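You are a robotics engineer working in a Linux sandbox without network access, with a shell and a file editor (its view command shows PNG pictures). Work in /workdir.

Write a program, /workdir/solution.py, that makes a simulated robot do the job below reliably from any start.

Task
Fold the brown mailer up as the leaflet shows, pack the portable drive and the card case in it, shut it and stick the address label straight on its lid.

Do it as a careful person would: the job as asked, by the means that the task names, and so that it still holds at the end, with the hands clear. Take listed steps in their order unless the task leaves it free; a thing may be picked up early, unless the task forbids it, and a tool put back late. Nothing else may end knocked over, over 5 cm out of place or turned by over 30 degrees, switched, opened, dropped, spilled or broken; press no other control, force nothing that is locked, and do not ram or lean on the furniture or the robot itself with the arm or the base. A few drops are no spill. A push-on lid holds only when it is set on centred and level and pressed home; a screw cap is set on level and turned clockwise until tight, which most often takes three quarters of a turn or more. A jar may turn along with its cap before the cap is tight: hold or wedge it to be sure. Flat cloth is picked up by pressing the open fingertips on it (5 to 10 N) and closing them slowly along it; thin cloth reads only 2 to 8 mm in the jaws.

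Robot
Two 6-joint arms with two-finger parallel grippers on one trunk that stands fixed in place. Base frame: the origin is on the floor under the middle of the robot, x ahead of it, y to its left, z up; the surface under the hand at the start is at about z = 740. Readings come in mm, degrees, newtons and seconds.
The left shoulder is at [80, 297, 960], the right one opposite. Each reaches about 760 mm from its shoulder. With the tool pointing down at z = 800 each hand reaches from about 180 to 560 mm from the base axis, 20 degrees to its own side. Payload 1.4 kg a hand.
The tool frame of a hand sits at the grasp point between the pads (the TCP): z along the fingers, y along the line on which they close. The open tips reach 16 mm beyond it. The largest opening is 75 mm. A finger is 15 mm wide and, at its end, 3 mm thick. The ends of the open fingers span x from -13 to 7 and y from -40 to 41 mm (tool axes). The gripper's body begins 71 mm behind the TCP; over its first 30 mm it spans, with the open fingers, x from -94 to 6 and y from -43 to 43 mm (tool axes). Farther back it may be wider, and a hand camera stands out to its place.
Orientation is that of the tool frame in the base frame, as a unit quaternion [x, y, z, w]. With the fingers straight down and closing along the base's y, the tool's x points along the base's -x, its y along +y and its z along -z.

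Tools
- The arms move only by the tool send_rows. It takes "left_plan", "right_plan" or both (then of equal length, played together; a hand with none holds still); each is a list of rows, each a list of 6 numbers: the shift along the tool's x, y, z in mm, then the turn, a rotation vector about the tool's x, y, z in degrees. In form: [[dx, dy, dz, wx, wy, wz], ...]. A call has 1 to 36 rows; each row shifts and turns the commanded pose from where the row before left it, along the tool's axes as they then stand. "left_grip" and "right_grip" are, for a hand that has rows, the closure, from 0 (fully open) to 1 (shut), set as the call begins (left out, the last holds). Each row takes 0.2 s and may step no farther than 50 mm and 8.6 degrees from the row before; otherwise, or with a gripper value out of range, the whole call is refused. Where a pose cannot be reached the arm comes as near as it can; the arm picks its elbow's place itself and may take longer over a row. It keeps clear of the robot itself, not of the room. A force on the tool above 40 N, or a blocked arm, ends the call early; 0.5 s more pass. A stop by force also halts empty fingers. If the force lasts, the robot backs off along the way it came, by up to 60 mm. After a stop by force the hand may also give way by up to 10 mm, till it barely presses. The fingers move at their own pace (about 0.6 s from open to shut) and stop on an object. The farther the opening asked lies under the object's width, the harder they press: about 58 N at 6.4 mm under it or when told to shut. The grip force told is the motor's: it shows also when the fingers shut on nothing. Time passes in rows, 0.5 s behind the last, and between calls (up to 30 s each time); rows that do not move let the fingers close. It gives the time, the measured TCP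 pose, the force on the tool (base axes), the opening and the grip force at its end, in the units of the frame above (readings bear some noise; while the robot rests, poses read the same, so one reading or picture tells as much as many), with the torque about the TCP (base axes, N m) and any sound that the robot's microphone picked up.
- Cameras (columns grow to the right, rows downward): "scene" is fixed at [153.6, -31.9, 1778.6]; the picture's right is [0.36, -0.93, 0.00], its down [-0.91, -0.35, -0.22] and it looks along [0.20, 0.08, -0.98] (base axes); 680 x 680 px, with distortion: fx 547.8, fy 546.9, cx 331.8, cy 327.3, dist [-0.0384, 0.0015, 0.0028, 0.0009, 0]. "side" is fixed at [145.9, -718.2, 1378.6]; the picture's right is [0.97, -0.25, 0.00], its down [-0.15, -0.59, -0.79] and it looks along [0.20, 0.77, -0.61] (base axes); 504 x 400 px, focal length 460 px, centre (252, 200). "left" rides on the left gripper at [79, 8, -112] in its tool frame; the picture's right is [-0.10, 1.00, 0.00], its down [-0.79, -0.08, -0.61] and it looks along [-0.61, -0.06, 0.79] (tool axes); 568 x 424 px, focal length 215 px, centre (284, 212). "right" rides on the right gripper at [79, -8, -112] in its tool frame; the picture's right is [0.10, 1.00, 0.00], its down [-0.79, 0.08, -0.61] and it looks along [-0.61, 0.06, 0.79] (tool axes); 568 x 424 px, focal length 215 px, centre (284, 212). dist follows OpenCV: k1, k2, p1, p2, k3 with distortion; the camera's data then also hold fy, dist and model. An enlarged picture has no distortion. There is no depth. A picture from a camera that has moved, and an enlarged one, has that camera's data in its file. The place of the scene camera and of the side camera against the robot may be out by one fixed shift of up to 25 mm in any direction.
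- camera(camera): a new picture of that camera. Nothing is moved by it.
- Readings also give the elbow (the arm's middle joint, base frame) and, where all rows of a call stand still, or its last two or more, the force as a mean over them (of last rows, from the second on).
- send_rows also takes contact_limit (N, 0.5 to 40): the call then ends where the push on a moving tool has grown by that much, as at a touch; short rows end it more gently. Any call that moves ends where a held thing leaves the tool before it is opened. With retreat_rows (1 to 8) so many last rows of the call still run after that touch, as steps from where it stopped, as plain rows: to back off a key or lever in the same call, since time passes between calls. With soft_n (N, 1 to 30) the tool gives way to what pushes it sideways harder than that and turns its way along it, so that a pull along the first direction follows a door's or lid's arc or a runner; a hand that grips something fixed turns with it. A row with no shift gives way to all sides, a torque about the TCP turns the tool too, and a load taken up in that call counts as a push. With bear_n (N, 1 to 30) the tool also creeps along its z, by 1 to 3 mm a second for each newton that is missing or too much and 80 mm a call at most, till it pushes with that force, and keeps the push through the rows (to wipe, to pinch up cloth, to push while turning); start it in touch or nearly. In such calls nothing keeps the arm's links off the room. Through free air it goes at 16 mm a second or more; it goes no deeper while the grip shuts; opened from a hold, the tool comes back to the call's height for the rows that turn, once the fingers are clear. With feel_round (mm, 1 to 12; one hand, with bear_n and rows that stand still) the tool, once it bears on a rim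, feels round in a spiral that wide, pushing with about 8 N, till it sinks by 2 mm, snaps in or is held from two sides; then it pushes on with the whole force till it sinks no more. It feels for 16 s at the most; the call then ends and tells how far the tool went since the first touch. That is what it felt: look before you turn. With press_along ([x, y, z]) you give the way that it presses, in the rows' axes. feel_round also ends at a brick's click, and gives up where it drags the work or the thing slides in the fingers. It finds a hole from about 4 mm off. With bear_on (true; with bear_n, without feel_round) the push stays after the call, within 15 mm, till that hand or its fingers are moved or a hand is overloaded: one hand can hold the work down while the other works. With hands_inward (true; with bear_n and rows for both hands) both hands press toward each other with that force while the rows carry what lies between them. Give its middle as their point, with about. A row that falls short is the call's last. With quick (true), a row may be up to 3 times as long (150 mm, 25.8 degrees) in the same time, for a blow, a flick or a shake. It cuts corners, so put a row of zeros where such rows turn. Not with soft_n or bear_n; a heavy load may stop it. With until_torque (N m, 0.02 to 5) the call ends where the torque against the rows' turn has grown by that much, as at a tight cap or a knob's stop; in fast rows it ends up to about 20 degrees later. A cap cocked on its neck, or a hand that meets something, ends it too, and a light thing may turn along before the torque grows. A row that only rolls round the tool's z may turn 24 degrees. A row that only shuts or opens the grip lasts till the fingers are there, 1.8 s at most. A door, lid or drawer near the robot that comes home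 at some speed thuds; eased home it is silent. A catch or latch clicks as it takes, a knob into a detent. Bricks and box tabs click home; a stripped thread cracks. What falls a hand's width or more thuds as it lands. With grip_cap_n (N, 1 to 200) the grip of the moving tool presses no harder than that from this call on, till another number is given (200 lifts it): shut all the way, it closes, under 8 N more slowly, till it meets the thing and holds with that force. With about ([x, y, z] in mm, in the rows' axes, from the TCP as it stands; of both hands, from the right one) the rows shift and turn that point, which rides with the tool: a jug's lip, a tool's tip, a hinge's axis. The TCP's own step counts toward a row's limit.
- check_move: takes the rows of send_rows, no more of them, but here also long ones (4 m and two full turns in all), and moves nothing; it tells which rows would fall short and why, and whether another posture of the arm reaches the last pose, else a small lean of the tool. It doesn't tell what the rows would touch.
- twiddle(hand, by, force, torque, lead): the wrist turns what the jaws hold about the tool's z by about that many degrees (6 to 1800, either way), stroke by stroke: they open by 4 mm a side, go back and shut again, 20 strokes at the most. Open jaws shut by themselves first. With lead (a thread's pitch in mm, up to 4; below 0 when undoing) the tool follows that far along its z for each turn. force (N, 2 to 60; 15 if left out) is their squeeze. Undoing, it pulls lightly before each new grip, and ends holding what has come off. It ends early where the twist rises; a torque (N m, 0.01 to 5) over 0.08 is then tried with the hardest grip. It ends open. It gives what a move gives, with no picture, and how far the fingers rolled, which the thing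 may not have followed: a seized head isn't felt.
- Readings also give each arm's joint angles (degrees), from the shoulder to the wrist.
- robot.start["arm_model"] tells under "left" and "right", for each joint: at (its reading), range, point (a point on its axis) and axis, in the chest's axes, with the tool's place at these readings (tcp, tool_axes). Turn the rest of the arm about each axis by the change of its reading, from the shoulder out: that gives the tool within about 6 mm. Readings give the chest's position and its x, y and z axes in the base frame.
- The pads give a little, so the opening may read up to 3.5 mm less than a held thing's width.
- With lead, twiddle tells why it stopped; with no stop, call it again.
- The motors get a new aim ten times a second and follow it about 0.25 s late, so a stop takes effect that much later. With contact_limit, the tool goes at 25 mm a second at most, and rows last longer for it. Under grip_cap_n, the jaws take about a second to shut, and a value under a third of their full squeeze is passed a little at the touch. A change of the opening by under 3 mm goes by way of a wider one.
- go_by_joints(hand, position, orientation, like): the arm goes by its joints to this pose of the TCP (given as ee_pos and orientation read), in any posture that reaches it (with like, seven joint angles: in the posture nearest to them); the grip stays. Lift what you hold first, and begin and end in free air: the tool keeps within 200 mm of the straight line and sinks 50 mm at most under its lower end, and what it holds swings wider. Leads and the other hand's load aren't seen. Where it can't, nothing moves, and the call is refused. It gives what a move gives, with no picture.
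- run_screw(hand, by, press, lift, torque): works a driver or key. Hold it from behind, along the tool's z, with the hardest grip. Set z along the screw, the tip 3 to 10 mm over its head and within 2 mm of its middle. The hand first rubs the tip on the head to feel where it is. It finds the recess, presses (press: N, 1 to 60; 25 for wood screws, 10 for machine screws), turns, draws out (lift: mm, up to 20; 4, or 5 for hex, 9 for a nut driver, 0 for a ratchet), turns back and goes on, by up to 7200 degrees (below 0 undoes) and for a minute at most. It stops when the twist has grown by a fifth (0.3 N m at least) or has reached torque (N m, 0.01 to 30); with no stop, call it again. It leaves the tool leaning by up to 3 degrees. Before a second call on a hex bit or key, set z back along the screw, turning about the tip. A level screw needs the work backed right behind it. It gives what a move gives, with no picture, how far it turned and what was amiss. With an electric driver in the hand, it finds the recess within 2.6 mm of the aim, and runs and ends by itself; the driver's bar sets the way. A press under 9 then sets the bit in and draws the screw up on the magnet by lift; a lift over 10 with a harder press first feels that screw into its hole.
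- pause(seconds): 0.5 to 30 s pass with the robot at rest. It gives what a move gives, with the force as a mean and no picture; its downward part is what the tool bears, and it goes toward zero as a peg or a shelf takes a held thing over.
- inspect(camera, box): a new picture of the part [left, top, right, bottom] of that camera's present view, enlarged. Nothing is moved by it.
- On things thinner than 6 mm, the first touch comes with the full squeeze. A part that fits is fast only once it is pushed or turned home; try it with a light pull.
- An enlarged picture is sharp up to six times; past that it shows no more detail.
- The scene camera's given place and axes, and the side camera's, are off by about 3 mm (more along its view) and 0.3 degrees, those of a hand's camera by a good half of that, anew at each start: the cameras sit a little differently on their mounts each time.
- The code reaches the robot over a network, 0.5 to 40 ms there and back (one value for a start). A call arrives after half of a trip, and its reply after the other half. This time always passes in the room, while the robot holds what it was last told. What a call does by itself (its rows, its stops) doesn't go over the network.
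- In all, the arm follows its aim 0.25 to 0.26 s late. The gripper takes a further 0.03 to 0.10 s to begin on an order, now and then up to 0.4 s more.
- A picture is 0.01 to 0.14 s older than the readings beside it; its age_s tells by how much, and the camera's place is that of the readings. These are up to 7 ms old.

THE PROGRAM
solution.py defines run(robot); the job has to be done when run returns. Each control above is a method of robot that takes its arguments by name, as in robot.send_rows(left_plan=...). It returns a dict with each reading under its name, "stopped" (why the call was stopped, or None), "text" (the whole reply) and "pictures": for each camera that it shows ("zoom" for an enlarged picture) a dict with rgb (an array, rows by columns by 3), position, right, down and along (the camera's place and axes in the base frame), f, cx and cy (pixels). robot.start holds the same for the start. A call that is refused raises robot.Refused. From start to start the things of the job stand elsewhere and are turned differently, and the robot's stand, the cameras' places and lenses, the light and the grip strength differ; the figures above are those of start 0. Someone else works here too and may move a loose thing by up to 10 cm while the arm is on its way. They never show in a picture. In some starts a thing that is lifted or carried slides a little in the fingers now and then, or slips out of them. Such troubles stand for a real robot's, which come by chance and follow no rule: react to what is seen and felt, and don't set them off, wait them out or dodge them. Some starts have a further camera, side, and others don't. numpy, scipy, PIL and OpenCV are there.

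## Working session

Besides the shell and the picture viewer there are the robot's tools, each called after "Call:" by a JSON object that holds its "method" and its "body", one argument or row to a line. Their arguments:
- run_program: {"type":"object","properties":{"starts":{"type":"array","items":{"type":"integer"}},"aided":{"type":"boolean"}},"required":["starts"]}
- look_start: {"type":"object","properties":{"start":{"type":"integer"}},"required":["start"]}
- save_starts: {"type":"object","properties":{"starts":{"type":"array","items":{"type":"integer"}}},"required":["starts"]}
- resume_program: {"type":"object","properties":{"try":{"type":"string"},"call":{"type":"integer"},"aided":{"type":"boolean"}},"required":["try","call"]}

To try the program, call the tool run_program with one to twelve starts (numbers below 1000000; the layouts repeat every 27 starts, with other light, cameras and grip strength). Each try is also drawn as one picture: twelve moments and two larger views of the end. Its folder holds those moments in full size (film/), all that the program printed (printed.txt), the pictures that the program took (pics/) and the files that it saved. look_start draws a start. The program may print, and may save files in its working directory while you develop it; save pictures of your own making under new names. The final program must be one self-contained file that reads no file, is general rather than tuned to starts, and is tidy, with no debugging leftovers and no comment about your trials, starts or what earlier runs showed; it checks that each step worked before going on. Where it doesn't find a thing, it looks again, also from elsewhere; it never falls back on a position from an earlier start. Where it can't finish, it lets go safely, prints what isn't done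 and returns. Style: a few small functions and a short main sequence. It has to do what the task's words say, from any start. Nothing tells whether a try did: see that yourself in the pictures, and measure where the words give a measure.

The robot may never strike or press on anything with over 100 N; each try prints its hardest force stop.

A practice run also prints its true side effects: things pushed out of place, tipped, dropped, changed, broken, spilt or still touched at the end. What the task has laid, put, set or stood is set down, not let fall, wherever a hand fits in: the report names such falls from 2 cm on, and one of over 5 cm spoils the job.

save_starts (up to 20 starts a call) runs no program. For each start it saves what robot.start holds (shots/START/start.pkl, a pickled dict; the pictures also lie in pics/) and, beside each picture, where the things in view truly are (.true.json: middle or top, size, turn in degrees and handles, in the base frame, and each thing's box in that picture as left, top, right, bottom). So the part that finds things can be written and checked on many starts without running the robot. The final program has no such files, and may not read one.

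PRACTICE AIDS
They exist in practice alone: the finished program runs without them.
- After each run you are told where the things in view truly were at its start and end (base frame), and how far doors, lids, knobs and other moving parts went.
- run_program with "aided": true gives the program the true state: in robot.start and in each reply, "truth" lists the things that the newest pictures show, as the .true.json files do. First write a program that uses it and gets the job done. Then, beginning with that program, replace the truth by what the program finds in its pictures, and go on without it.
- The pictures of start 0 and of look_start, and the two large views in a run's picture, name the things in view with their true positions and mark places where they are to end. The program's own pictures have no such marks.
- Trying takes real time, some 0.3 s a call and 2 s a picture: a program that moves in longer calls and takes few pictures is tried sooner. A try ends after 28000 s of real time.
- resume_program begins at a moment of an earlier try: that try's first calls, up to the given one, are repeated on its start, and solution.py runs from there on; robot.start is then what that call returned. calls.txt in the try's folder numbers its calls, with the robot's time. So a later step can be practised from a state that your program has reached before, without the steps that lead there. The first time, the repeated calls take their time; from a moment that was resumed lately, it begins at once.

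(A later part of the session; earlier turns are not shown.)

```bash
cd /workdir && cat dev/b_see.py
```

```text
# ---------------------------------------------------------------- pictures

# A tint: the weights of the logarithms of red, green and blue, and a faint and a clear contrast in that sum.
CARD, PAPER = ((1, 0, -1), 0.1, 0.4), ((1.5, 0, -0.5), 0.0, 0.4)
THINGS = {"drive": ((89, 52, 2, 15), ((-1, 0, 1), 0.2, 0.65)),
          "card case": ((69, 44, 2, 14), ((-0.7, 1.7, -1), 0.2, 0.55)),
          "label": ((90, 70, 75, 75), ((0, 0.5, 0.5), 0.3, 1.1))}
LEAFLET = 208.5
SLOTS, PACKING_LEANS = {"drive": (4, -28), "card case": (4, 35)}, (-28, -36)


class View:
    """A picture with its camera; self.T places the camera in the base frame."""

    def __init__(self, picture):
        self.rgb = picture["rgb"]
        axes = np.stack([picture["right"], picture["down"], picture["along"]], 1)
        self.T = pose(picture["position"], Rotation.from_matrix(axes).as_matrix())
        self.f = vec(picture["f"], picture.get("fy", picture["f"]))
        self.centre = vec(picture["cx"], picture["cy"]) - 0.5
        self.dist = picture.get("dist", np.zeros(5))
        self.log = np.log(cv2.GaussianBlur(self.rgb.astype(np.float32), (0, 0), 0.7) + 6)
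        self.warmth, self.light = self.log[..., 0] - self.log[..., 2], self.log[..., :2].mean(-1)
        self.clear = np.ones(self.rgb.shape[:2], np.float32)

    def pixels(self, seen):
        """Pixels of points given in the camera's own frame."""
        x, y = (seen[..., i] / np.maximum(seen[..., 2], 1.0) for i in (0, 1))
        k1, k2, p1, p2, k3 = self.dist
        r = np.minimum(x * x + y * y, 2.0)
        gain = 1 + k1 * r + k2 * r ** 2 + k3 * r ** 3
        bent = [x * gain + 2 * p1 * x * y + p2 * (r + 2 * x * x), y * gain + p1 * (r + 2 * y * y) + 2 * p2 * x * y]
        return np.stack(bent, -1) * self.f + self.centre

    def project(self, points):
        return self.pixels(apply(inv(self.T), points))

    def hide(self, parts, margin):
        """Marks the pixels that these convex parts cover as not to be trusted."""
        for part in parts:
            seen = apply(inv(self.T), part)
            if (seen[:, 2] > 20).sum() > 2:
                hull = cv2.convexHull(np.clip(self.pixels(seen[seen[:, 2] > 20]), -5e3, 5e3).astype(np.int32))
                cv2.fillConvexPoly(self.clear, hull, 0)
                cv2.polylines(self.clear, [hull], True, 0, 2 * margin)

    def sample(self, image, pixels):
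        grid = np.clip(pixels, -1e4, 1e4).astype(np.float32)
        return cv2.remap(image, grid[..., 0], grid[..., 1], cv2.INTER_LINEAR, borderValue=0)


def outline_points(poses, eye, cuts=False):
    """The points of the mailer's outline as seen from the eye: their panels, places when flat and outward directions.
    With cuts, the points of the raised cut edges that face the eye instead."""
    owners, points, outward, cut = RIM
    rays = unit(points - np.array([apply(inv(poses[name]), eye) for name in PANELS])[owners])
    across = np.cross(rays, np.cross(Z, outward))
    shown = np.linalg.norm(across, axis=1) > 0.5
    across = unit(across) * np.where(np.sum(across * outward, 1) < 0, -1, 1)[:, None]
    edge = points + HALF * np.sign(across[:, 2:]) * Z * (not cuts)
    if cuts:
        shown &= cut & (np.sum(rays * outward, 1) < -0.55) & (on_panels(poses, owners, edge)[:, 2] > 8)
    for out, before, card in [(0, 1, False)] if cuts else [(1, np.inf, False), (4, np.inf, False), (-4, np.inf, True)]:
        shown[shown] = covered(poses, eye, on_panels(poses, owners[shown], (edge + out * across)[shown]), before) == card
    return owners[shown], edge[shown], across[shown]


def place_parts(parts, poses, offset=0.0):
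    owners, edge, across = parts
    return on_panels(poses, owners, edge + offset * across)


def find_edges(view, at, normal, span):
    """Along each normal: how far off the step from card to no card lies, and whether there is one."""
    steps = np.arange(-span - 2, span + 2.01, 0.5)
    line = at[:, None] + steps[:, None] * normal[:, None]
    profile = view.sample(view.warmth, line)
    drop = profile[:, :-8] - profile[:, 8:]
    drop[(drop > 1.3)] = 0
    best = np.argmax(drop * (1 - 0.3 * np.abs(steps[4:-4]) / span), 1)
    rows = np.arange(len(at))[:, None]
    window = profile[rows, best[:, None] + np.arange(9)]
    slope = np.maximum(window[:, :-1] - window[:, 1:], 0) ** 2 + 1e-12
    shift = steps[best] + 0.25 + 0.5 * (slope @ np.arange(8)) / slope.sum(1)
    visible = view.sample(view.clear, line).min(1) > 0.99
    return shift, visible & (drop[rows[:, 0], best] > 0.2), visible


def find_cuts(view, at, normal, span):
    """Along each normal: how far off a cut edge lies, as a dark line or the zigzag of its flutes, and whether there is one."""
    steps = np.arange(-span - 3, span + 3.01, 0.5)
    line = at[:, None] + steps[:, None] * normal[:, None]
    along = normal[:, None, ::-1] * (1, -1)
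    light = np.array([view.sample(view.light, line + side * along) for side in np.arange(-3.5, 4)])
    dark, rough = (profile[:, 6:-6] - np.maximum(profile[:, :-12], profile[:, 12:])
                   for profile in (-light.mean(0), np.abs(np.diff(light, 2, axis=0)).mean(0)))
    ridge = np.maximum(dark, 0) + 6 * rough
    best = np.argmax(ridge * (1 - 0.3 * np.abs(steps[6:-6]) / span), 1)
    visible = view.sample(view.clear, line).min(1) > 0.99
    return steps[6:-6][best], visible & (ridge[np.arange(len(at)), best] > 0.12), visible


def match_outline(views, places, poses, span):
    """Seeks the mailer's edges within this many pixels of where they should be; places are its poses in the cameras.
    Returns the matches and how many points were sought."""
    matches, sought = [], 0
    for (i, view), finder in product(enumerate(views), (find_edges, find_cuts)):
        parts = outline_points(poses, inv(places[i])[:3, 3], finder is find_cuts)
        if len(parts[0]):
            at, beside = (view.pixels(apply(places[i], place_parts(parts, poses, out))) for out in (0, 1))
            normal = unit(beside - at)
            shift, good, visible = finder(view, at, normal, span)
            matches.append((i, parts, good, normal, np.sum(at * normal, 1) + shift))
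            sought += visible.sum()
    return matches, max(sought, 20)


def evidence_of(found, sought):
    return found - 1.5 * (sought - found)


def rough_evidence(views, places, poses):
    matches, sought = match_outline(views, places, poses, 3)
    return evidence_of(sum(match[2].sum() for match in matches), sought)


def fit_outline(views, model, prior, spans, start):
    """Fits model(x) -> (the mailer's pose in each camera, its panels' poses) to the outline; x has mean 0 and this prior.
    Returns the evidence for the fit, the share of the outline that was found, x and its covariance."""
    x, firmness = np.array(start, float), np.linalg.inv(prior)
    for span in spans:
        matches, sought = match_outline(views, *model(x), span)

        def misses(y):
            places, poses = model(y)
            return np.concatenate([(np.sum(views[i].pixels(apply(places[i], place_parts(parts, poses))) * normal, 1) - aim)[good]
                                   for i, parts, good, normal, aim in matches] + [[]])

        miss = misses(x)
        J = np.stack([(misses(x + 0.1 * d) - miss) / 0.1 for d in np.eye(len(x))], 1)
        step = np.zeros(len(x))
        for scale in (span / 2, span / 3, span / 4, span / 4):
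            weight = 0.5 / (1 + ((miss + J @ step) / scale) ** 2) ** 2
            information = J.T @ (weight[:, None] * J) + firmness
            step = -np.linalg.solve(information, J.T @ (weight * miss) + firmness @ x)
        x = x + step
    found = np.sum(np.abs(miss + J @ step) < 1.2)
    return evidence_of(found, sought), found / sought, x, np.linalg.inv(information)


def search(view, tint, inner, outer, centre, spans, steps):
    """Tries a shape at all places (x, y, heading) of a grid. Returns the share of its outline that shows
    its colour at the inner points and not at the outer ones, and the place where that share is greatest."""
    weights, faint, clear = tint
    image = view.log @ np.float32(weights)
    xs, ys, headings = (c + np.arange(-(span // step), span // step + 1) * step
                        for c, span, step in zip(centre, spans, steps))
    places, found = corners(xs, ys, [TABLE]), []
    for heading in headings:
        a, b = (view.project(places[:, None] + points @ turn(Z * heading).T) for points in (inner, outer))
        trust = view.sample(view.clear, a) * view.sample(view.clear, b)
        contrast = np.clip((view.sample(image, a) - view.sample(image, b) - faint) / (clear - faint), -0.3, 1.3)
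        share = np.sum(trust * np.tanh(1.5 * contrast), 1) / np.maximum(trust.sum(1), 0.6 * len(inner))
        found.append((share.max(), (*places[share.argmax(), :2], heading)))
    return max(found)


def find_mailer(view, place, angles, spans):
    poses = folded(angles)
    for margin, steps in ((11, (12, 12, 4)), (5, (4, 4, 1.5))):
        parts = outline_points(poses, apply(inv(on_table(*place)), view.T[:3, 3]))
        if len(parts[0]) < 3:
            return 0.0, place
        inner, outer = (place_parts(parts, poses, offset)[::3] for offset in (-margin, margin))
        share, place = search(view, CARD, inner, outer, place, spans, steps)
        spans = np.multiply(steps, 1.5)
    return share, vec(*place)


def find_blank(view, angles):
    return find_mailer(view, (350, 0, 0), angles, (180, 250, 48))


def block_outline(size, eye, margin):
    """Points just inside and just outside the outline of a block (length, width, bottom, top) seen from the eye."""
    inner, outer = [], []
    for axis, sign, along in product((0, 1), (1, -1), np.linspace(-0.36, 0.36, 7)):
        out, edge = np.eye(3)[axis] * sign, np.eye(3)[1 - axis] * along * size[1 - axis]
        edge = edge + out * size[axis] / 2 + Z * (size[2] if eye @ out > size[axis] / 2 else size[3])
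        inner.append(edge - min(margin, 4) * out)
        outer.append(edge + margin * out)
    return np.array(inner), np.array(outer)


def find_block(view, thing, place, spans, lift=0.0):
    size, tint = THINGS[thing]
    size = np.add(size, (0, 0, lift, lift))
    stages = ((9, (6, 6, 12), [1]), (4, (2, 2, 3), [1]), (2.5, (0.7, 0.7, 1), (0.92, 0.96, 1, 1.04)))
    for margin, steps, scales in stages:
        eye = apply(inv(on_table(*place)), view.T[:3, 3])
        flat = size if margin < 9 else (*size[:2], np.mean(size[2:]), np.mean(size[2:]))
        blur = 2 * np.linalg.norm(eye) / view.f[0]
        outlines = [block_outline(np.multiply(flat, (scale, scale, 1, 1)), eye, max(margin, blur)) for scale in scales]
        share, place = max(search(view, tint, *outline, place, spans, steps) for outline in outlines)
        spans = np.multiply(steps, 2)
    return share, vec(*place)


def find_leaflet(view):
    """The middle of the foot of the leaflet, which leans at the back of the bench."""
    up = vec(sind(14), 0, cosd(14))
    edge = [(y * Y, up) for y in np.linspace(-200, 200, 24)]
    edge += [(LEAFLET * s * Y + h * up, -s * Y) for s in HAND for h in np.linspace(10, 200, 12)]
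    edge, inward = np.array(edge).transpose(1, 0, 2)
    return search(view, PAPER, edge + 5 * inward, edge - 5 * inward, (700, -100, 0), (170, 190, 0), (3, 3, 1))
```

```bash
cd /workdir && cat dev/c_arm.py dev/d_rig.py
```

```text
# ---------------------------------------------------------------- the arms

class Stuck(Exception):
    """A step could not be brought to its end."""


class Beaten(Exception):
    """A step has failed again and again."""


def need(condition, reason, failure=Stuck):
    if not condition:
        raise failure(reason)


WRIST = vec(44.1, 0, 166.3)
TIP = vec(0, 0, 16)
BAR = vec(6, 0, -57)
AXES = (2, 1, 1, 1, 0, 2)
STIFFNESS = vec(250, 450, 300, 18, 14, 7) * 1000 * np.radians(1) ** 2
LIMITS = np.array([(-140, 140), (-88, 118), (16, 175), (-88, 88), (-88, 88), (-118, 118)], float)


def hand(x, y, z, heading=0.0, lean_x=0.0, lean_y=0.0):
    """A tool pose by its fingertips' place, the heading of the fingers' broad side and the hand's lean."""
    R = turn((-lean_y, lean_x, 0)) @ turn(Z * heading) @ DOWN
    return pose(vec(x, y, z) - R @ TIP, R)


def hand_values(T):
    up = -T[:3, 2]
    lean = unit(up[:2]) * np.degrees(np.arccos(np.clip(up[2], -1, 1)))
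    return vec(*apply(T, TIP), heading_of(turn((lean[1], -lean[0], 0)) @ T[:3, :3] @ DOWN), *lean)


def joints_for(s, T):
    """Joint angles (azimuth, shoulder, elbow, pitch, yaw, roll) that put hand s at the poses T."""
    wrist = T[:, :3, 3] - T[:, :3, :3] @ WRIST - vec(60, 300 * s, 960)
    azimuth = np.degrees(np.arctan2(wrist[:, 1], wrist[:, 0]))
    M = Rotation.from_euler("z", -azimuth[:, None], degrees=True).as_matrix() @ T[:, :3, :3]
    pitch = np.degrees(np.arctan2(M[:, 0, 2], M[:, 2, 2])) % 360
    yaw = -np.degrees(np.arcsin(np.clip(M[:, 1, 2], -1, 1)))
    roll = np.degrees(np.arctan2(M[:, 1, 0], M[:, 1, 1]))
    out, up = np.hypot(wrist[:, 0], wrist[:, 1]) - 20 - 74 * sind(pitch), wrist[:, 2] - 74 * cosd(pitch)
    reach = np.hypot(out, up)
    bend = np.degrees(np.arccos(np.clip((reach ** 2 - 264 ** 2 - 252.25 ** 2) / (2 * 264 * 252.25), -1, 1)))
    shoulder = np.degrees(np.arctan2(out, up) - np.arctan2(252.25 * sind(bend), 264 + 252.25 * cosd(bend)))
    elbow = bend + 13.76 - np.maximum(reach - 516.25, 0)
    return np.stack([azimuth, shoulder, elbow, pitch - shoulder - bend - 13.76, yaw, roll], 1)


def joint_room(s, T):
    """How far the joints stay from their ends at each of the poses T."""
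    q = joints_for(s, np.array(T))
    return np.minimum(q - LIMITS[:, 0], LIMITS[:, 1] - q).min(1)


def frames_of(s, q):
    steps = [pose((60, 300 * s, 960), turn(Z * q[0])), pose(20 * X, turn(Y * q[1])),
             pose(264 * Z, turn(Y * (q[2] - 13.76))), pose(252.25 * Z, turn(Y * (q[3] + 13.76))),
             pose(74 * Z, turn(X * q[4])), pose(R=turn(Z * q[5]))]
    return list(accumulate(steps, np.matmul))


def joint_frames(s, T):
    return frames_of(s, joints_for(s, T[None])[0])


def feasible(s, T):
    """T, or where a joint is at its end, the pose that turns about the fingertips as that joint demands."""
    tip = apply(T, TIP)
    for _ in range(40):
        q = joints_for(s, T[None])[0]
        if joint_room(s, [T])[0] >= 0:
            return T
        if q[2] < LIMITS[2, 0]:
            T = about(tip, 0.5 * unit(np.cross(T[:3, 2], tip - vec(60, 300 * s, 960)))) @ T
        else:
            T = frames_of(s, np.clip(q, LIMITS[:, 0] + 0.3, LIMITS[:, 1] - 0.3))[-1] @ pose(WRIST)
            T = pose(tip - apply(T, TIP)) @ T
    raise Stuck(f"a pose lies beyond the {HAND[s]} arm's reach")


def twist(axis, point, centre):
    return np.r_[np.radians(np.cross(axis, centre - point)), axis]


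# What an arm's readings may miss: joint offsets, sag, shift and tilt of its mount, shift of its camera.
FAULT_SIGMA = np.r_[1, 1, 1, 4, 2.5, 2.2, 0.3, 0.3, 1, 0.6, 0.5, 18, 5, 4, 0.6, 0.8, 1.8, 1.8, 1.8]


def fault_effects(s, T, camera=False):
    """How each fault shifts and turns the tool (or its camera) about the TCP."""
    frames, tcp = joint_frames(s, T), T[:3, 3]
    weight = apply(T, (-54, 0, -126))
    joints = [twist(F[:3, axis], F[:3, 3], tcp) for F, axis in zip(frames, AXES)]
    sag = [j * (np.cross(F[:3, 3] - weight, Z) @ j[3:]) / 100 for F, j in zip(frames[1:], joints[1:])]
    tilt = [twist(axis, frames[0][:3, 3], tcp) for axis in (X, Y)]
    return np.vstack([joints, sag, np.eye(3, 6), tilt, np.c_[T[:3, :3].T * camera, np.zeros((3, 3))]]).T


def fault_prior(s):
    """The faults' covariance: in the middle of its range an arm reads its tool's place nearly true."""
    cov, E = np.diag(FAULT_SIGMA ** 2), fault_effects(s, hand(370, 220 * s, TABLE + 130))[:3]
    return cov - cov @ E.T @ np.linalg.inv(E @ cov @ E.T + 9 * np.eye(3)) @ E @ cov


def nudged(T, change, centre):
    return pose(change[:3]) @ about(centre, change[3:]) @ T


def give(s, T, force, point):
    """How far the command must lie beyond pose T (shift and turn) to push with this force at this point."""
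    joints = np.array([twist(F[:3, axis], F[:3, 3], point) for F, axis in zip(joint_frames(s, T), AXES)])
    return (joints[:, :3] @ force / STIFFNESS) @ joints


def corners(x, y, z):
    return np.array(list(product(x, y, z)), float)


def hand_parts(s, opening):
    """Corner points, in the tool frame, of convex parts that together hold the hand; the last two are its camera."""
    sections = [(16, -6, 2.5), (-14, -32, 7), (-35, -50, 15), (-52, -95, 23), (-72, -95, 38)]
    parts = []
    for side in (1, -1):
        rings = [corners((6, x), (side * opening / 2, side * (opening / 2 + t)), [z]) for z, x, t in sections]
        parts += [np.vstack(rings[:3]), np.vstack(rings[2:])]
    return parts + [corners((-95, 6), (-50, 50), (-71, -101)), corners((-80, -8), (-36, 36), (-101, -200)),
                    corners((-10, 80), (-5 + 5 * s, 5 + 5 * s), (-125, -142)),
                    corners((72, 103), (8 * s - 14, 8 * s + 14), (-112, -144))]


# The upper arm, the forearm, the wrist and its motor, each in the frame of its joint.
LINKS = [(1, corners((-45, 45), (-45, 45), (-45, 309))), (2, corners((-38, 38), (-38, 38), (-38, 285))),
         (3, corners((-32, 32), (-38, 38), (-32, 106))), (3, corners((-102, -25), (-31, 31), (25, 106)))]


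def arm_parts(s, T, opening):
    frames = joint_frames(s, T)
    return [apply(T, part) for part in hand_parts(s, opening)] + [apply(frames[i], part) for i, part in LINKS]


CHEST = corners((-100, 150), (-400, 400), (TABLE, 897))


def room(s, poses):
    """The least of the joints' room (degrees) and a third of the arm's distance from the chest, at each pose."""
    gaps = []
    for T in poses:
        parts = np.array(arm_parts(s, T, 0)[4:])[[0, 1, 2, 3, 5, 6, 7]]
        skin = (parts[:, None] + parts[:, :, None]) / 2
        gaps.append(np.maximum(skin - CHEST.max(0), CHEST.min(0) - skin).max(-1).min())
    return np.minimum(joint_room(s, poses), np.array(gaps) / 3)


def roomiest(s, options, poses_of, wanted=6.0):
    """The first option whose poses all leave the arm the room wanted, else the one that leaves it most."""
    rooms = []
    for option in options:
        rooms.append(room(s, poses_of(option)).min())
        if rooms[-1] >= wanted:
            break
    return options[np.argmax(rooms)]


def within_reach(s, T, axis=Y, wanted=6.0):
    """T, turned about this axis through the fingertips by as little as the arm needs."""
    poses = [about(apply(T, TIP), axis * lean) @ T for lean in sorted(range(-30, 31, 2), key=abs)]
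    return roomiest(s, poses, lambda option: [option], wanted)


# ---------------------------------------------------------------- the robot, and what it believes

FAULTS = {1: slice(0, 19), -1: slice(19, 38), "scene": slice(38, 44), "mailer": slice(44, 47)}
FAR = 50.0


class Rig:
    """Moves the hands to true poses; keeps one Gaussian belief about the arms' faults, the scene camera's
    and the mailer's place, and refines it with every picture."""

    def __init__(self, robot):
        self.robot, self.reply = robot, robot.start
        self.scene = View(robot.start["pictures"]["scene"])
        self.aim = {s: self.reading(s) for s in HAND}
        self.cov = block_diag(fault_prior(1), fault_prior(-1), np.diag([12, 12, 12, 0.3, 0.3, 0.3, 30, 30, 10]) ** 2)
        self.mean = np.zeros(len(self.cov))
        self.angles = {name: 0.0 for name in PANELS if name != "floor"}
        self.clicks, self.packed, self.rests, self.places = 0, False, {}, {}

    @property
    def mailer(self):
        return on_table(*self.mean[FAULTS["mailer"]])

    def reading(self, s):
        quaternion = self.reply[HAND[s] + "_orientation"]
        return pose(self.reply[HAND[s] + "_ee_pos"], Rotation.from_quat(quaternion).as_matrix())

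    def opening(self, s):
        return self.reply[HAND[s] + "_grip_width"]

    def load(self, s):
        return self.reply[HAND[s] + "_wrist_force"][2]

    def felt(self, s):
        """The force on a hand in the mailer's axes, mirrored for the right one."""
        return self.reply[HAND[s] + "_wrist_force"] @ self.mailer[:3, :3] * (1, s, 1)

    def short(self, s, T):
        """How far a hand's fingertips are from where T has them."""
        return apply(T, TIP) - apply(self.where(s), TIP)

    def corrected(self, s, T):
        """Where a hand truly is when it reads T."""
        return nudged(T, fault_effects(s, T) @ self.mean[FAULTS[s]], T[:3, 3])

    def aim_for(self, s, T):
        aim = T
        for _ in range(3):
            aim = aim @ inv(self.corrected(s, aim)) @ T
        return aim

    def where(self, s):
        return self.corrected(s, self.reading(s))

    def aimed(self, s):
        return self.corrected(s, self.aim[s])

    def at(self, s, x, y, z, heading=0.0, lean_x=0.0, lean_y=0.0):
        """A pose in the mailer's frame, given as for the left hand and mirrored for the right."""
        return within_reach(s, self.mailer @ hand(x, s * y, z, s * heading, lean_x, s * lean_y), self.mailer[:3, 1])

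    def row_poses(self, paths, step):
        """Poses, row by row, through each hand's waypoints; the hands pass their waypoints together."""
        last = {s: hand_values(self.aim[s]) for s in paths}
        poses = {s: [] for s in paths}
        for i in range(max(map(len, paths.values()))):
            goal = {s: hand_values(path[min(i, len(path) - 1)]) for s, path in paths.items()}
            change = np.array([goal[s] - last[s] for s in paths])
            turning = np.hypot(change[:, 3], np.linalg.norm(change[:, 4:], axis=1)).max()
            n = int(max(np.linalg.norm(change[:, :3], axis=1).max() / step, turning / 6.5)) + 1
            for s in paths:
                poses[s] += [feasible(s, hand(*values)) for values in np.linspace(last[s], goal[s], n + 1)[1:]]
            last = goal
        return poses

    def play(self, poses, **orders):
        """Sends one call's rows. Returns why they were stopped, if they were."""
        for s, path in poses.items():
            rows = [inv(a) @ b for a, b in zip([self.aim[s]] + path, path)]
            orders[HAND[s] + "_plan"] = [np.r_[row[:3, 3], turn_of(row)].round(4).tolist() for row in rows]
        pressed = {s: self.reading(s) for s in HAND if self.load(s) > 10}
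        try:
            self.reply = self.robot.send_rows(**orders)
        except self.robot.Refused as refusal:
            raise Stuck(str(refusal))
        self.aim.update({s: path[-1] for s, path in poses.items()})
        self.clicks += self.reply["text"].count("click")
        if self.reply["stopped"] or "out of reach" in self.reply["text"]:
            self.aim = {s: pressed.get(s, self.reading(s)) for s in HAND}
            return self.reply["stopped"] or "a hand fell short of its aim"

    def move(self, paths, step=40, grip=None, wait=0, carrying=False, **orders):
        """Takes each hand along its path in rows of this many mm, after setting its grip."""
        poses = self.row_poses({s: [self.aim_for(s, T) for T in path] for s, path in paths.items()}, step)
        for s in paths:
            poses[s] += [poses[s][-1]] * wait
            if grip is not None:
                orders[HAND[s] + "_grip"] = float(grip)
        idle, slips = {s: [self.aim[s]] for s in HAND if s not in paths}, 0
        while any(poses.values()):
            stop = self.play({s: path[:36] for s, path in poses.items()}, **orders)
            if not stop:
                poses = {s: path[36:] for s, path in poses.items()}
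            elif "left the tool" in stop and not carrying and slips < 3:
                row, slips = int(re.search(r"row (\d+)|$", stop)[1] or 1), slips + 1
                poses = self.row_poses({**idle, **{s: path[min(row, len(path)) - 1:] for s, path in poses.items()}}, 12)
            else:
                raise Stuck(stop)

    def reach(self, s, T, **options):
        """Moves to T in free air, and makes up for what the joints' friction leaves."""
        self.move({s: [T]}, **options)
        for _ in range(2):
            if np.linalg.norm(self.short(s, T)) > 2:
                self.move({s: [pose(0.8 * self.short(s, T)) @ self.aimed(s)]}, step=3, carrying=options.get("carrying", False))

    def grip(self, s, closure, force=200):
        aims = dict(self.aim)
        if self.play({s: [self.aim[s]] * 5}, grip_cap_n=force, **{HAND[s] + "_grip": float(closure)}):
            self.play(self.row_poses({s: [T] for s, T in aims.items()}, 12))

    def touch(self, s, T, start=7.0, lowest=-9.0, stride=2.0, **options):
        """Lowers the hand from above T till it bears on something. Returns T at the height of that touch."""
        for height in np.arange(start, lowest, -stride):
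            self.move({s: [pose(height * Z) @ T]}, step=15, **options)
            if self.load(s) > 4.5:
                break
        return pose((self.where(s)[2, 3] - T[2, 3]) * Z) @ T

    def pushing(self, s, T, force, part=TIP):
        """The aim at which this part of the hand, held at T, presses with this force (mailer's axes, mirrored)."""
        point = apply(T, part)
        return nudged(T, give(s, T, self.mailer[:3, :3] @ (vec(1, s, 1) * force), point), point)

    def bearing(self, s, force, counter=(0, 0)):
        """The aim at which a hand that rests on the mailer presses it down, and counters the other one's push."""
        T, part = self.rests[s]
        return self.pushing(s, T, (*counter, -force), part)

    def settle(self, *hands):
        """The record of a command drifts in contact and is lost at a stop; in free air the command is about where the hand is."""
        for s in hands:
            off = inv(self.aim[s]) @ self.reading(s)
            self.aim[s] = self.aim[s] @ pose(0.7 * off[:3, 3], turn(0.7 * turn_of(off)))

    def view(self, camera, centre=None, radius=None):
        """A new picture of a hand's camera or of the scene camera, which may be enlarged round a point."""
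        name = HAND.get(camera, camera)
        if radius and camera == "scene":
            half = radius * self.scene.f[0] / np.linalg.norm(centre - self.scene.T[:3, 3])
            middle = np.clip(self.scene.project(centre), half, np.array(self.scene.rgb.shape[1::-1]) - half)
            box = np.r_[middle - half, middle + half].round().astype(int).tolist()
            view = View(self.robot.inspect(camera=name, box=box)["pictures"]["zoom"])
        else:
            view = View(self.robot.camera(camera=name)["pictures"][name])
        view.camera, view.read = camera, view.T
        view.pivot = (self.reading(camera) if camera in HAND else view.T)[:3, 3]
        view.effects = np.zeros((6, len(self.mean)))
        view.effects[:, FAULTS[camera]] = fault_effects(camera, self.reading(camera), True) if camera in HAND else np.eye(6)
        view.T = nudged(view.read, view.effects @ self.mean, view.pivot)
        for s in HAND:
            parts = arm_parts(s, self.where(s), self.opening(s))
            view.hide(parts[:6] if s == camera else parts, 5)
        view.hide([CHEST], 5)
        return view

    def first_guess(self, views, angles):
        """Searches each view for the mailer. Returns the shifts of the cameras and of the mailer that explain it."""
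        believed = self.mean[FAULTS["mailer"]]
        found = [find_mailer(view, believed, angles, (132, 132, 36)) for view in views]
        best = max(zip(found, views), key=lambda f: f[0][0] + 0.2 * (f[1].camera == "scene"))[0][1]
        shifts = []
        for view, (share, place) in zip(views, found):
            D = on_table(*best) @ inv(on_table(*place)) if share > 0.3 else np.eye(4)
            shifts += [apply(D, view.pivot) - view.pivot, turn_of(D)]
        return np.concatenate(shifts + [best - believed])

    def fit(self, views, guesses, moved, crease):
        """The best fit among the guesses, and among all angles of this crease if one is named:
        its evidence, the share of the outline found, and the new belief."""
        cov = self.cov.copy()
        cov[FAULTS["mailer"], FAULTS["mailer"]] += np.diag([moved, moved, moved / 3]) ** 2
        H = np.vstack([view.effects for view in views] + [np.eye(len(cov))[FAULTS["mailer"]]])
        play = [vec(0.8, 0.8, 0.8, 0.35, 0.35, 0.25) * (1 if view.camera in HAND else 0.05) for view in views]
        spread = H @ cov @ H.T + np.diag(np.r_[np.concatenate(play), 0, 0, 0] ** 2)
        poses = folded({**self.angles, **guesses[0]})
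        bent = [12 if any(name in guess for guess in guesses) else 3 if poses[name][2, 2] < 0.97 else 1 for name in self.angles]
        prior, gain = block_diag(spread, np.diag(bent) ** 2), cov @ H.T @ np.linalg.inv(spread)
        expected, n = H @ self.mean, len(H)

        def placed(x):
            z = expected + x[:n]
            return [inv(nudged(v.read, z[6 * i:6 * i + 6], v.pivot)) @ on_table(*z[-3:]) for i, v in enumerate(views)]

        def refined(angles, start, spans):
            def bent_by(x):
                return {name: angles[name] + change for name, change in zip(self.angles, x[n:])}

            fit = fit_outline(views, lambda x: (placed(x), folded(bent_by(x))), prior, spans, np.r_[start, [0] * len(bent)])
            return *fit, bent_by(fit[2])

        start = self.first_guess(views, {**self.angles, **guesses[0]}) if moved >= FAR else np.zeros(n)
        fits = [refined({**self.angles, **guess}, start, (20, 12, 7, 4, 2.5, 2)) for guess in guesses]
        if crease:
            *_, x, _, angles = max(fits, key=lambda fit: fit[0])
            trials = [{**angles, crease: angle} for angle in range(-25, 116, 5)]
            fits.append(refined(max(trials, key=lambda trial: rough_evidence(views, placed(x), folded(trial))), x[:n], (5, 3, 2)))
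        evidence, share, x, left, angles = max(fits, key=lambda fit: fit[0])
        return evidence, share, self.mean + gain @ x[:n], cov - gain @ (spread - left[:n, :n]) @ gain.T, angles

    def look(self, cameras, *guesses, moved=3.0, crease=None):
        """Fits the mailer to new pictures. It may have moved by so much, and the creases that the guesses name
        may be far off their last angles. Tells whether it was found."""
        centre = apply(self.mailer, (np.interp(self.angles["back"], (0, 90), (90, 20)), 0, 40))
        views = [self.view(camera, centre, 320) for camera in cameras]
        evidence, share, *belief = self.fit(views, guesses or [{}], moved, crease)
        if share < 0.8 and moved < FAR:
            far = self.fit(views, guesses or [{}], FAR, crease)
            share, *belief = far[1:] if far[0] > evidence + 40 else (share, *belief)
        if share > 0.5:
            self.mean, self.cov, self.angles = belief
        self.views, self.share = views, share
        return share > 0.5
```

```bash
cd /workdir && cat dev/e_bench.py
```

```text
# ---------------------------------------------------------------- the bench

READY = (-20, 230, 130, -25, -8, 28)
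PINS = {1: (-13, 32, -95, -19, 12), -1: (-15, 32, 0, -34, 14)}
LOOKOUTS = ((290, 390, 230), (450, 290, 210), (330, 150, 230))
PRESS, TRIES, FOUND = 20.0, 4, 0.5


def go(rig, s, *places, **options):
    rig.move({s: [rig.at(s, *place) for place in places]}, **options)


def raised(T, height):
    return pose(height * Z) @ T


def dwell(rig, seconds):
    """A fold that is held sets further."""
    rig.reply = rig.robot.pause(seconds=seconds)
    rig.clicks += rig.reply["text"].count("click")


def aside(rig, s, place=READY):
    """A pose beside the mailer, however that is turned."""
    u, v, z, heading, lean_x, lean_y = place
    x, y = rig.mailer[:2, 3]
    return within_reach(s, hand(max(x, 350) + u, s * max(s * y + v, -60), TABLE + z, s * heading, lean_x, s * lean_y))


def see(rig, *guesses, moved=4.0, crease=None):
    """Takes both hands aside and looks at the mailer; from other places too, till it is made out."""
    for place in (READY, (-70, 190, 190, 0, -10, 25), (0, 270, 200, -70, -10, 30)):
        rig.move({s: [aside(rig, s, place)] for s in HAND})
        rig.settle(*HAND)
        if rig.look([1, -1, "scene"], *guesses, moved=moved, crease=crease):
            return
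    raise Stuck("the mailer cannot be made out")


def locate(rig, thing, hands, finder):
    """Looks for a thing from one place after another."""
    for x, y, z in LOOKOUTS:
        rig.move({s: [within_reach(s, hand(x, s * y, TABLE + z, 0, -10, 0))] for s in hands})
        for camera in (*hands, "scene"):
            share, place = finder(rig.view(camera)); say(rig, thing, camera, share, place)
            if share > FOUND:
                rig.places[thing] = vec(*place)
                return rig.places[thing]
    raise Stuck(f"the {thing} is nowhere to be seen")


def locate_loose(rig, thing):
    s, place, spans = (-1, (470, -400, 0), (230, 220, 48)) if thing == "label" else (1, (430, 230, 0), (300, 280, 90))
    locate(rig, thing, [s], lambda view: find_block(view, thing, place, spans))


def calibrate(rig):
    """Shows the flat mailer to each hand's camera from several sides."""
    for s in HAND:
        rig.move({-s: [aside(rig, -s, (-20, 330, 170, -60, 0, 10))], s: [aside(rig, s)]}, grip=1)
        for i, place in enumerate(((-20, 120, 120, -90, 0, 25), (70, 70, 100, 0, -25, 0),
                                   (-10, 10, 100, -45, 0, 0), (30, 60, 100, 50, 0, 10))):
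            rig.move({s: [aside(rig, s, place)]})
            rig.look([s, "scene"], moved=2 if i else FAR)
    see(rig)


def survey(rig):
    rig.mean[FAULTS["mailer"]] = locate(rig, "mailer", HAND, lambda view: find_blank(view, rig.angles))
    calibrate(rig)
    locate(rig, "leaflet", HAND, find_leaflet)
    for thing in THINGS:
        locate_loose(rig, thing)


# For each part of the work: how far ahead and to the right of the mailer's middle it needs room.
ROOM = {"flat": ((310, 155), (75, 270)), "walls": ((85, 262),), "right side": ((125, 345), (105, 392)),
        "packing": ((215, 175),), "lid": ((215, 175),), "label": ((70, 190),)}


def station(rig, work):
    """Where the mailer should lie for this work: in both arms' reach, clear of the leaflet and the label's feeder."""
    far, middle, _ = rig.places["leaflet"]
    x = {"flat": np.clip(385, far - 360, far - 312), "walls": min(408, far - 205), "right side": min(400, far - 205),
         "packing": np.clip(far - 238, 368, 400), "lid": min(400, far - 238), "label": 490}[work]
    y = np.clip(middle + 40, -100, -25) if work == "flat" else -25
    feeder = apply(on_table(*rig.places["label"]), corners(np.linspace(-45, 97, 20), np.linspace(-60, 60, 17), [0]))
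    for ahead, aside in ROOM[work]:
        y = feeder[feeder[:, 0] < x + ahead, 1].max(initial=y - aside) + aside
    return on_table(x, y, 12 * (work == "label"))


def plant(rig, s, x, y, *lean, height=3, grip=1.0, force=PRESS):
    """Presses the fingertips on the card, or on what lies on it up to this height."""
    go(rig, s, (x, y, 110, *lean), (x, y, height + 22, *lean), grip=grip, grip_cap_n=200)
    rig.rests[s] = rig.touch(s, rig.at(s, x, y, height, *lean), lowest=-6 - height), TIP
    rig.move({s: [rig.bearing(s, force)]}, step=12)


def hold_down(rig, s, *place, **options):
    plant(rig, s, *place, **options)
    confirm(rig, -s)


def confirm(rig, camera):
    before = rig.mailer
    rig.look([camera, "scene"])
    need(np.linalg.norm((rig.mailer - before)[:2, 3]) < 10, "the mailer has been moved")


def let_up(rig, s, height=110):
    T, _ = rig.rests.pop(s)
    rig.move({s: [T, raised(T, 12)]}, step=10)
    rig.move({s: [raised(T, height)]})
    rig.settle(s)


def halfway(start, goal):
    """A place on the mailer's way that keeps it off the label's feeder."""
    return on_table(min(start[0, 3], goal[0, 3]), max(start[1, 3], goal[1, 3]), (heading_of(start) + heading_of(goal)) / 2)


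def turnable(rig):
    return all(rig.angles["outer", s] < 15 for s in HAND)


def tow(rig, goals, slack):
    """Takes fingertips that bear on the card to these poses; the aims run ahead by as much as friction demands."""
    leads = {s: apply(rig.aimed(s), TIP) - apply(rig.where(s), TIP) for s in goals}
    for _ in range(14):
        rig.move({s: [pose(leads[s]) @ goals[s] if s in goals else aside(rig, s)] for s in HAND}, step=10)
        shorts = {s: rig.short(s, T) * (1, 1, 0) for s, T in goals.items()}
        if np.linalg.norm(list(shorts.values()), axis=1).max() < slack:
            break
        for s, short in shorts.items():
            leads[s] = np.clip(leads[s] + short + 0.3 * (rig.load(s) - 9) * Z, -60, 60)
    pass; say(rig, 1, 'towed %d' % _); say(rig, -1, 'towed')


def drag(rig, goal):
    """Slides the mailer along under the fingertips, which cling to it better than the table does.
    Turning it takes both hands, on the side flaps."""
    ahead = np.clip(370 - min(rig.mailer[0, 3], goal[0, 3]), 0, 100) * (rig.angles["back"] < 10)
    spots = {s: (ahead, 140, -90, 0, 15) for s in HAND} if turnable(rig) else {1: PINS[1]}
    for s, spot in spots.items():
        plant(rig, s, *spot, height=3 + 17 * rig.packed, force=9)
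    tips = {s: apply(inv(rig.mailer) @ rig.where(s), TIP) * (1, s, 1) for s in spots}
    for place, slack in ((halfway(rig.mailer, goal), 20), (goal, 3)):
        rig.mean[FAULTS["mailer"]] = *place[:2, 3], heading_of(place)
        tow(rig, {s: rig.at(s, *tips[s], *spot[2:]) for s, spot in spots.items()}, slack)
    rig.rests.update({s: (rig.where(s), TIP) for s in spots})
    rig.move({s: [rig.bearing(s, 5)] for s in spots}, step=8)
    for s in spots:
        let_up(rig, s)


def lies_at(rig, goal, slack=12.0):
    off = inv(goal) @ rig.mailer
    return np.hypot(*off[:2, 3]) < slack and abs(heading_of(off)) < slack / 3


def bring(rig, work, mover=drag, slack=12.0):
    for tries_left in range(TRIES, -1, -1):
        goal = station(rig, work)
        if mover is drag and not turnable(rig):
            goal = pose(goal[:3, 3], rig.mailer[:3, :3])
        if lies_at(rig, goal, slack if tries_left else 2 * slack):
            return
        need(tries_left, "the mailer cannot be slid to where there is room", Beaten)
        attempt(rig, mover, goal)
        see(rig, moved=FAR)


def withdraw(rig):
    """Lets go of the card and takes the hands back the way their fingers point, then up; or else straight up."""
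    for s in sorted(HAND, key=lambda s: s in rig.rests):
        rig.rests.pop(s, None)
        for back in (60, 0, 0):
            with suppress(Stuck):
                if apply(rig.where(s), TIP)[2] < TABLE + 250 and rig.opening(s) < 60:
                    rig.move({s: [rig.where(s)]}, grip=1 - (rig.opening(s) + 12) / 75, grip_cap_n=200, wait=3)
                T = rig.where(s) @ pose((0, 0, -back))
                rig.move({s: [T, raised(T, max(TABLE + 130 - apply(T, TIP)[2], 0))]}, step=15)
                rig.settle(s)
                break


def attempt(rig, action, *arguments):
    """Runs an action; where it gets stuck, frees the hands. Tells whether it ran to its end."""
    try:
        action(rig, *arguments)
        return True
    except Stuck as reason:
        print(f"{action.__name__}: {reason}"); peek(rig, 'stuck')
        withdraw(rig)
        return False


# ---------------------------------------------------------------- the drive and the card case

def footprint(thing, place):
    length, width = THINGS[thing][0][:2]
    return apply(on_table(*place), corners(np.linspace(-0.5, 0.5, 5) * length, np.linspace(-0.5, 0.5, 3) * width, [0]))


def zones(rig, thing):
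    """Outlines of where a loose thing must not lie: where the mailer and the hands will go, the leaflet,
    the other thing, and beyond the bench's edges."""
    far, middle, _ = rig.places["leaflet"]
    flat, parts = station(rig, "flat"), []
    blank = np.vstack([apply(folded(rig.angles)[name], panel[3]) for name, panel in PANELS.items()])
    parts.append(apply(rig.mailer, blank))
    if rig.angles["back"] < 20:
        parts = [np.vstack([apply(T, blank) for T in (rig.mailer, halfway(rig.mailer, flat), flat)]),
                 apply(flat, corners((150, 245), (0, 255), [0]))]
    parts += [corners((0, 500), (-900, 900), [0]), corners((far - 20, 1200), (-900, middle + 255), [0]),
              corners((far + 90, 1200), (-900, 900), [0]), corners((0, 1200), (middle + 460, 1200), [0])]
    parts += [footprint(other, rig.places[other]) for other in SLOTS if other != thing]
    return [cv2.convexHull(np.float32(part[:, :2])) for part in parts]


def clearance(outlines, thing, place):
    return min(-cv2.pointPolygonTest(outline, (x, y), True)
               for outline in outlines for x, y, _ in footprint(thing, place))


def grasp_on(place, way):
    """The left hand across a thing that lies at this place."""
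    flip, lean, tilt = way
    return on_table(*place) @ turned(flip) @ hand(0, 0, 6 + abs(tilt) / 6, 0, lean, tilt)


def turned(heading):
    return pose(R=turn(Z * heading))


def way_for(places, leans):
    """A way to grasp that the arm can take at the first place and keep, without its tilt, at the others."""
    ways = [(flip, lean, tilt) for tilt in (0, -7, 7, -14, 14) for lean in leans for flip in (0, 180)]

    def poses(way):
        grasps = [grasp_on(places[0], way)] + [grasp_on(place, (0, way[1], 0)) for place in places[1:]]
        return [raised(T, height) for T in grasps for height in (0, 55)]

    way = roomiest(1, ways, poses, 4)
    return way if room(1, poses(way)).min() > 0 else None


def sight(rig, thing, goal, leans):
    """Hovers over a thing till it is seen twice in the same place. Returns the grasp and its lean."""
    for looks in range(2 * TRIES):
        place = rig.places[thing]
        way = way_for([place, goal], leans)
        need(way, f"the {thing} lies out of reach")
        T = grasp_on(place, way)
        over = [raised(rig.aimed(1), max(TABLE + 100 - rig.aimed(1)[2, 3], 0)), raised(T, 90)]
        rig.move({1: over * bool(np.linalg.norm(rig.short(1, T)[:2]) > 20) + [raised(T, 55 - 10 * (looks % 2))]}, grip=0)
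        rig.settle(1)
        share, seen = find_block(rig.view(1), thing, place, (120, 120, 90)); say(rig, thing, 1, share, seen)
        if share < FOUND:
            locate_loose(rig, thing)
            continue
        rig.places[thing] = vec(*seen[:2], place[2] + wrap(seen[2] - place[2], 180))
        if looks and np.abs(rig.places[thing] - place).max() < 5:
            return grasp_on(rig.places[thing], way), way[1]
    raise Stuck(f"the {thing} is not where it was seen")


def set_down(rig, thing, end):
    """Lowers a held thing till it stands, and lets it go."""
    rig.touch(1, end, start=apply(rig.where(1), TIP)[2] - apply(end, TIP)[2] - 3, stride=3, carrying=True)
    rig.grip(1, 1 - (THINGS[thing][0][1] + 8) / 75); say(rig, 1, 'set')
    rig.move({1: [raised(rig.where(1), 30)]}, step=10)


def carry(rig, thing, goal, leans, way_in):
    """Picks a thing up and sets it down at the goal; way_in(pose at the goal) gives the waypoints to it."""
    T, lean = sight(rig, thing, goal, leans)
    width = THINGS[thing][0][1]
    rig.reach(1, raised(T, 20), grip=max(1 - (width + 20) / 75, 0), step=15)
    rig.move({1: [raised(rig.aimed(1), -20)]}, step=8)
    need(rig.short(1, T)[2] > -5, f"a finger came down on the {thing}")
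    rig.grip(1, 1, force=30); say(rig, 1, 'gripped')
    need(abs(rig.opening(1) - width) < 5, f"the jaws missed the {thing}")
    end = grasp_on(goal, (0, lean, 0))
    try:
        rig.move({1: [raised(T, 30), *way_in(end)]}, step=20, carrying=True)
    except Stuck:
        if rig.opening(1) > width - 6 and "left the tool" not in rig.reply["text"]:
            set_down(rig, thing, raised(rig.where(1), end[2, 3] - rig.where(1)[2, 3]))
        raise
    rig.places[thing] = vec(*goal)
    need(rig.opening(1) > width - 6, f"the {thing} slipped out of the jaws")
    set_down(rig, thing, end)


def out_of_the_way(rig, thing):
    place = rig.places[thing]
    return clearance(zones(rig, thing), thing, place) > 5 and way_for([place], PACKING_LEANS)


def set_aside(rig, thing):
    """Moves a thing to the far left of the bench, lying as it will be packed."""
    outlines, middle = zones(rig, thing), rig.places["leaflet"][1]
    places = [(x, y, 0) for x in range(540, 700, 10) for y in middle + np.arange(150, 450, 10) if np.hypot(x - 60, y - 300) < 620]
    goal = max(places, key=lambda place: min(clearance(outlines, thing, place), 25) - place[0] / 20); say(rig, thing, 'goal', clearance(outlines, thing, goal), goal)
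    leans = (-28, -40, -15, 0, 12, 25)
    if not way_for([rig.places[thing], goal], leans):
        goal = (340, rig.places[thing][1], 0)
    carry(rig, thing, goal, leans, lambda end: [raised(end, 30), raised(end, 16)])
    sight(rig, thing, goal, PACKING_LEANS)


def clear_bench(rig):
    for thing in sorted(SLOTS, key=lambda thing: -rig.places[thing][0]) * TRIES:
        if not out_of_the_way(rig, thing):
            attempt(rig, set_aside, thing)
    see(rig)
```

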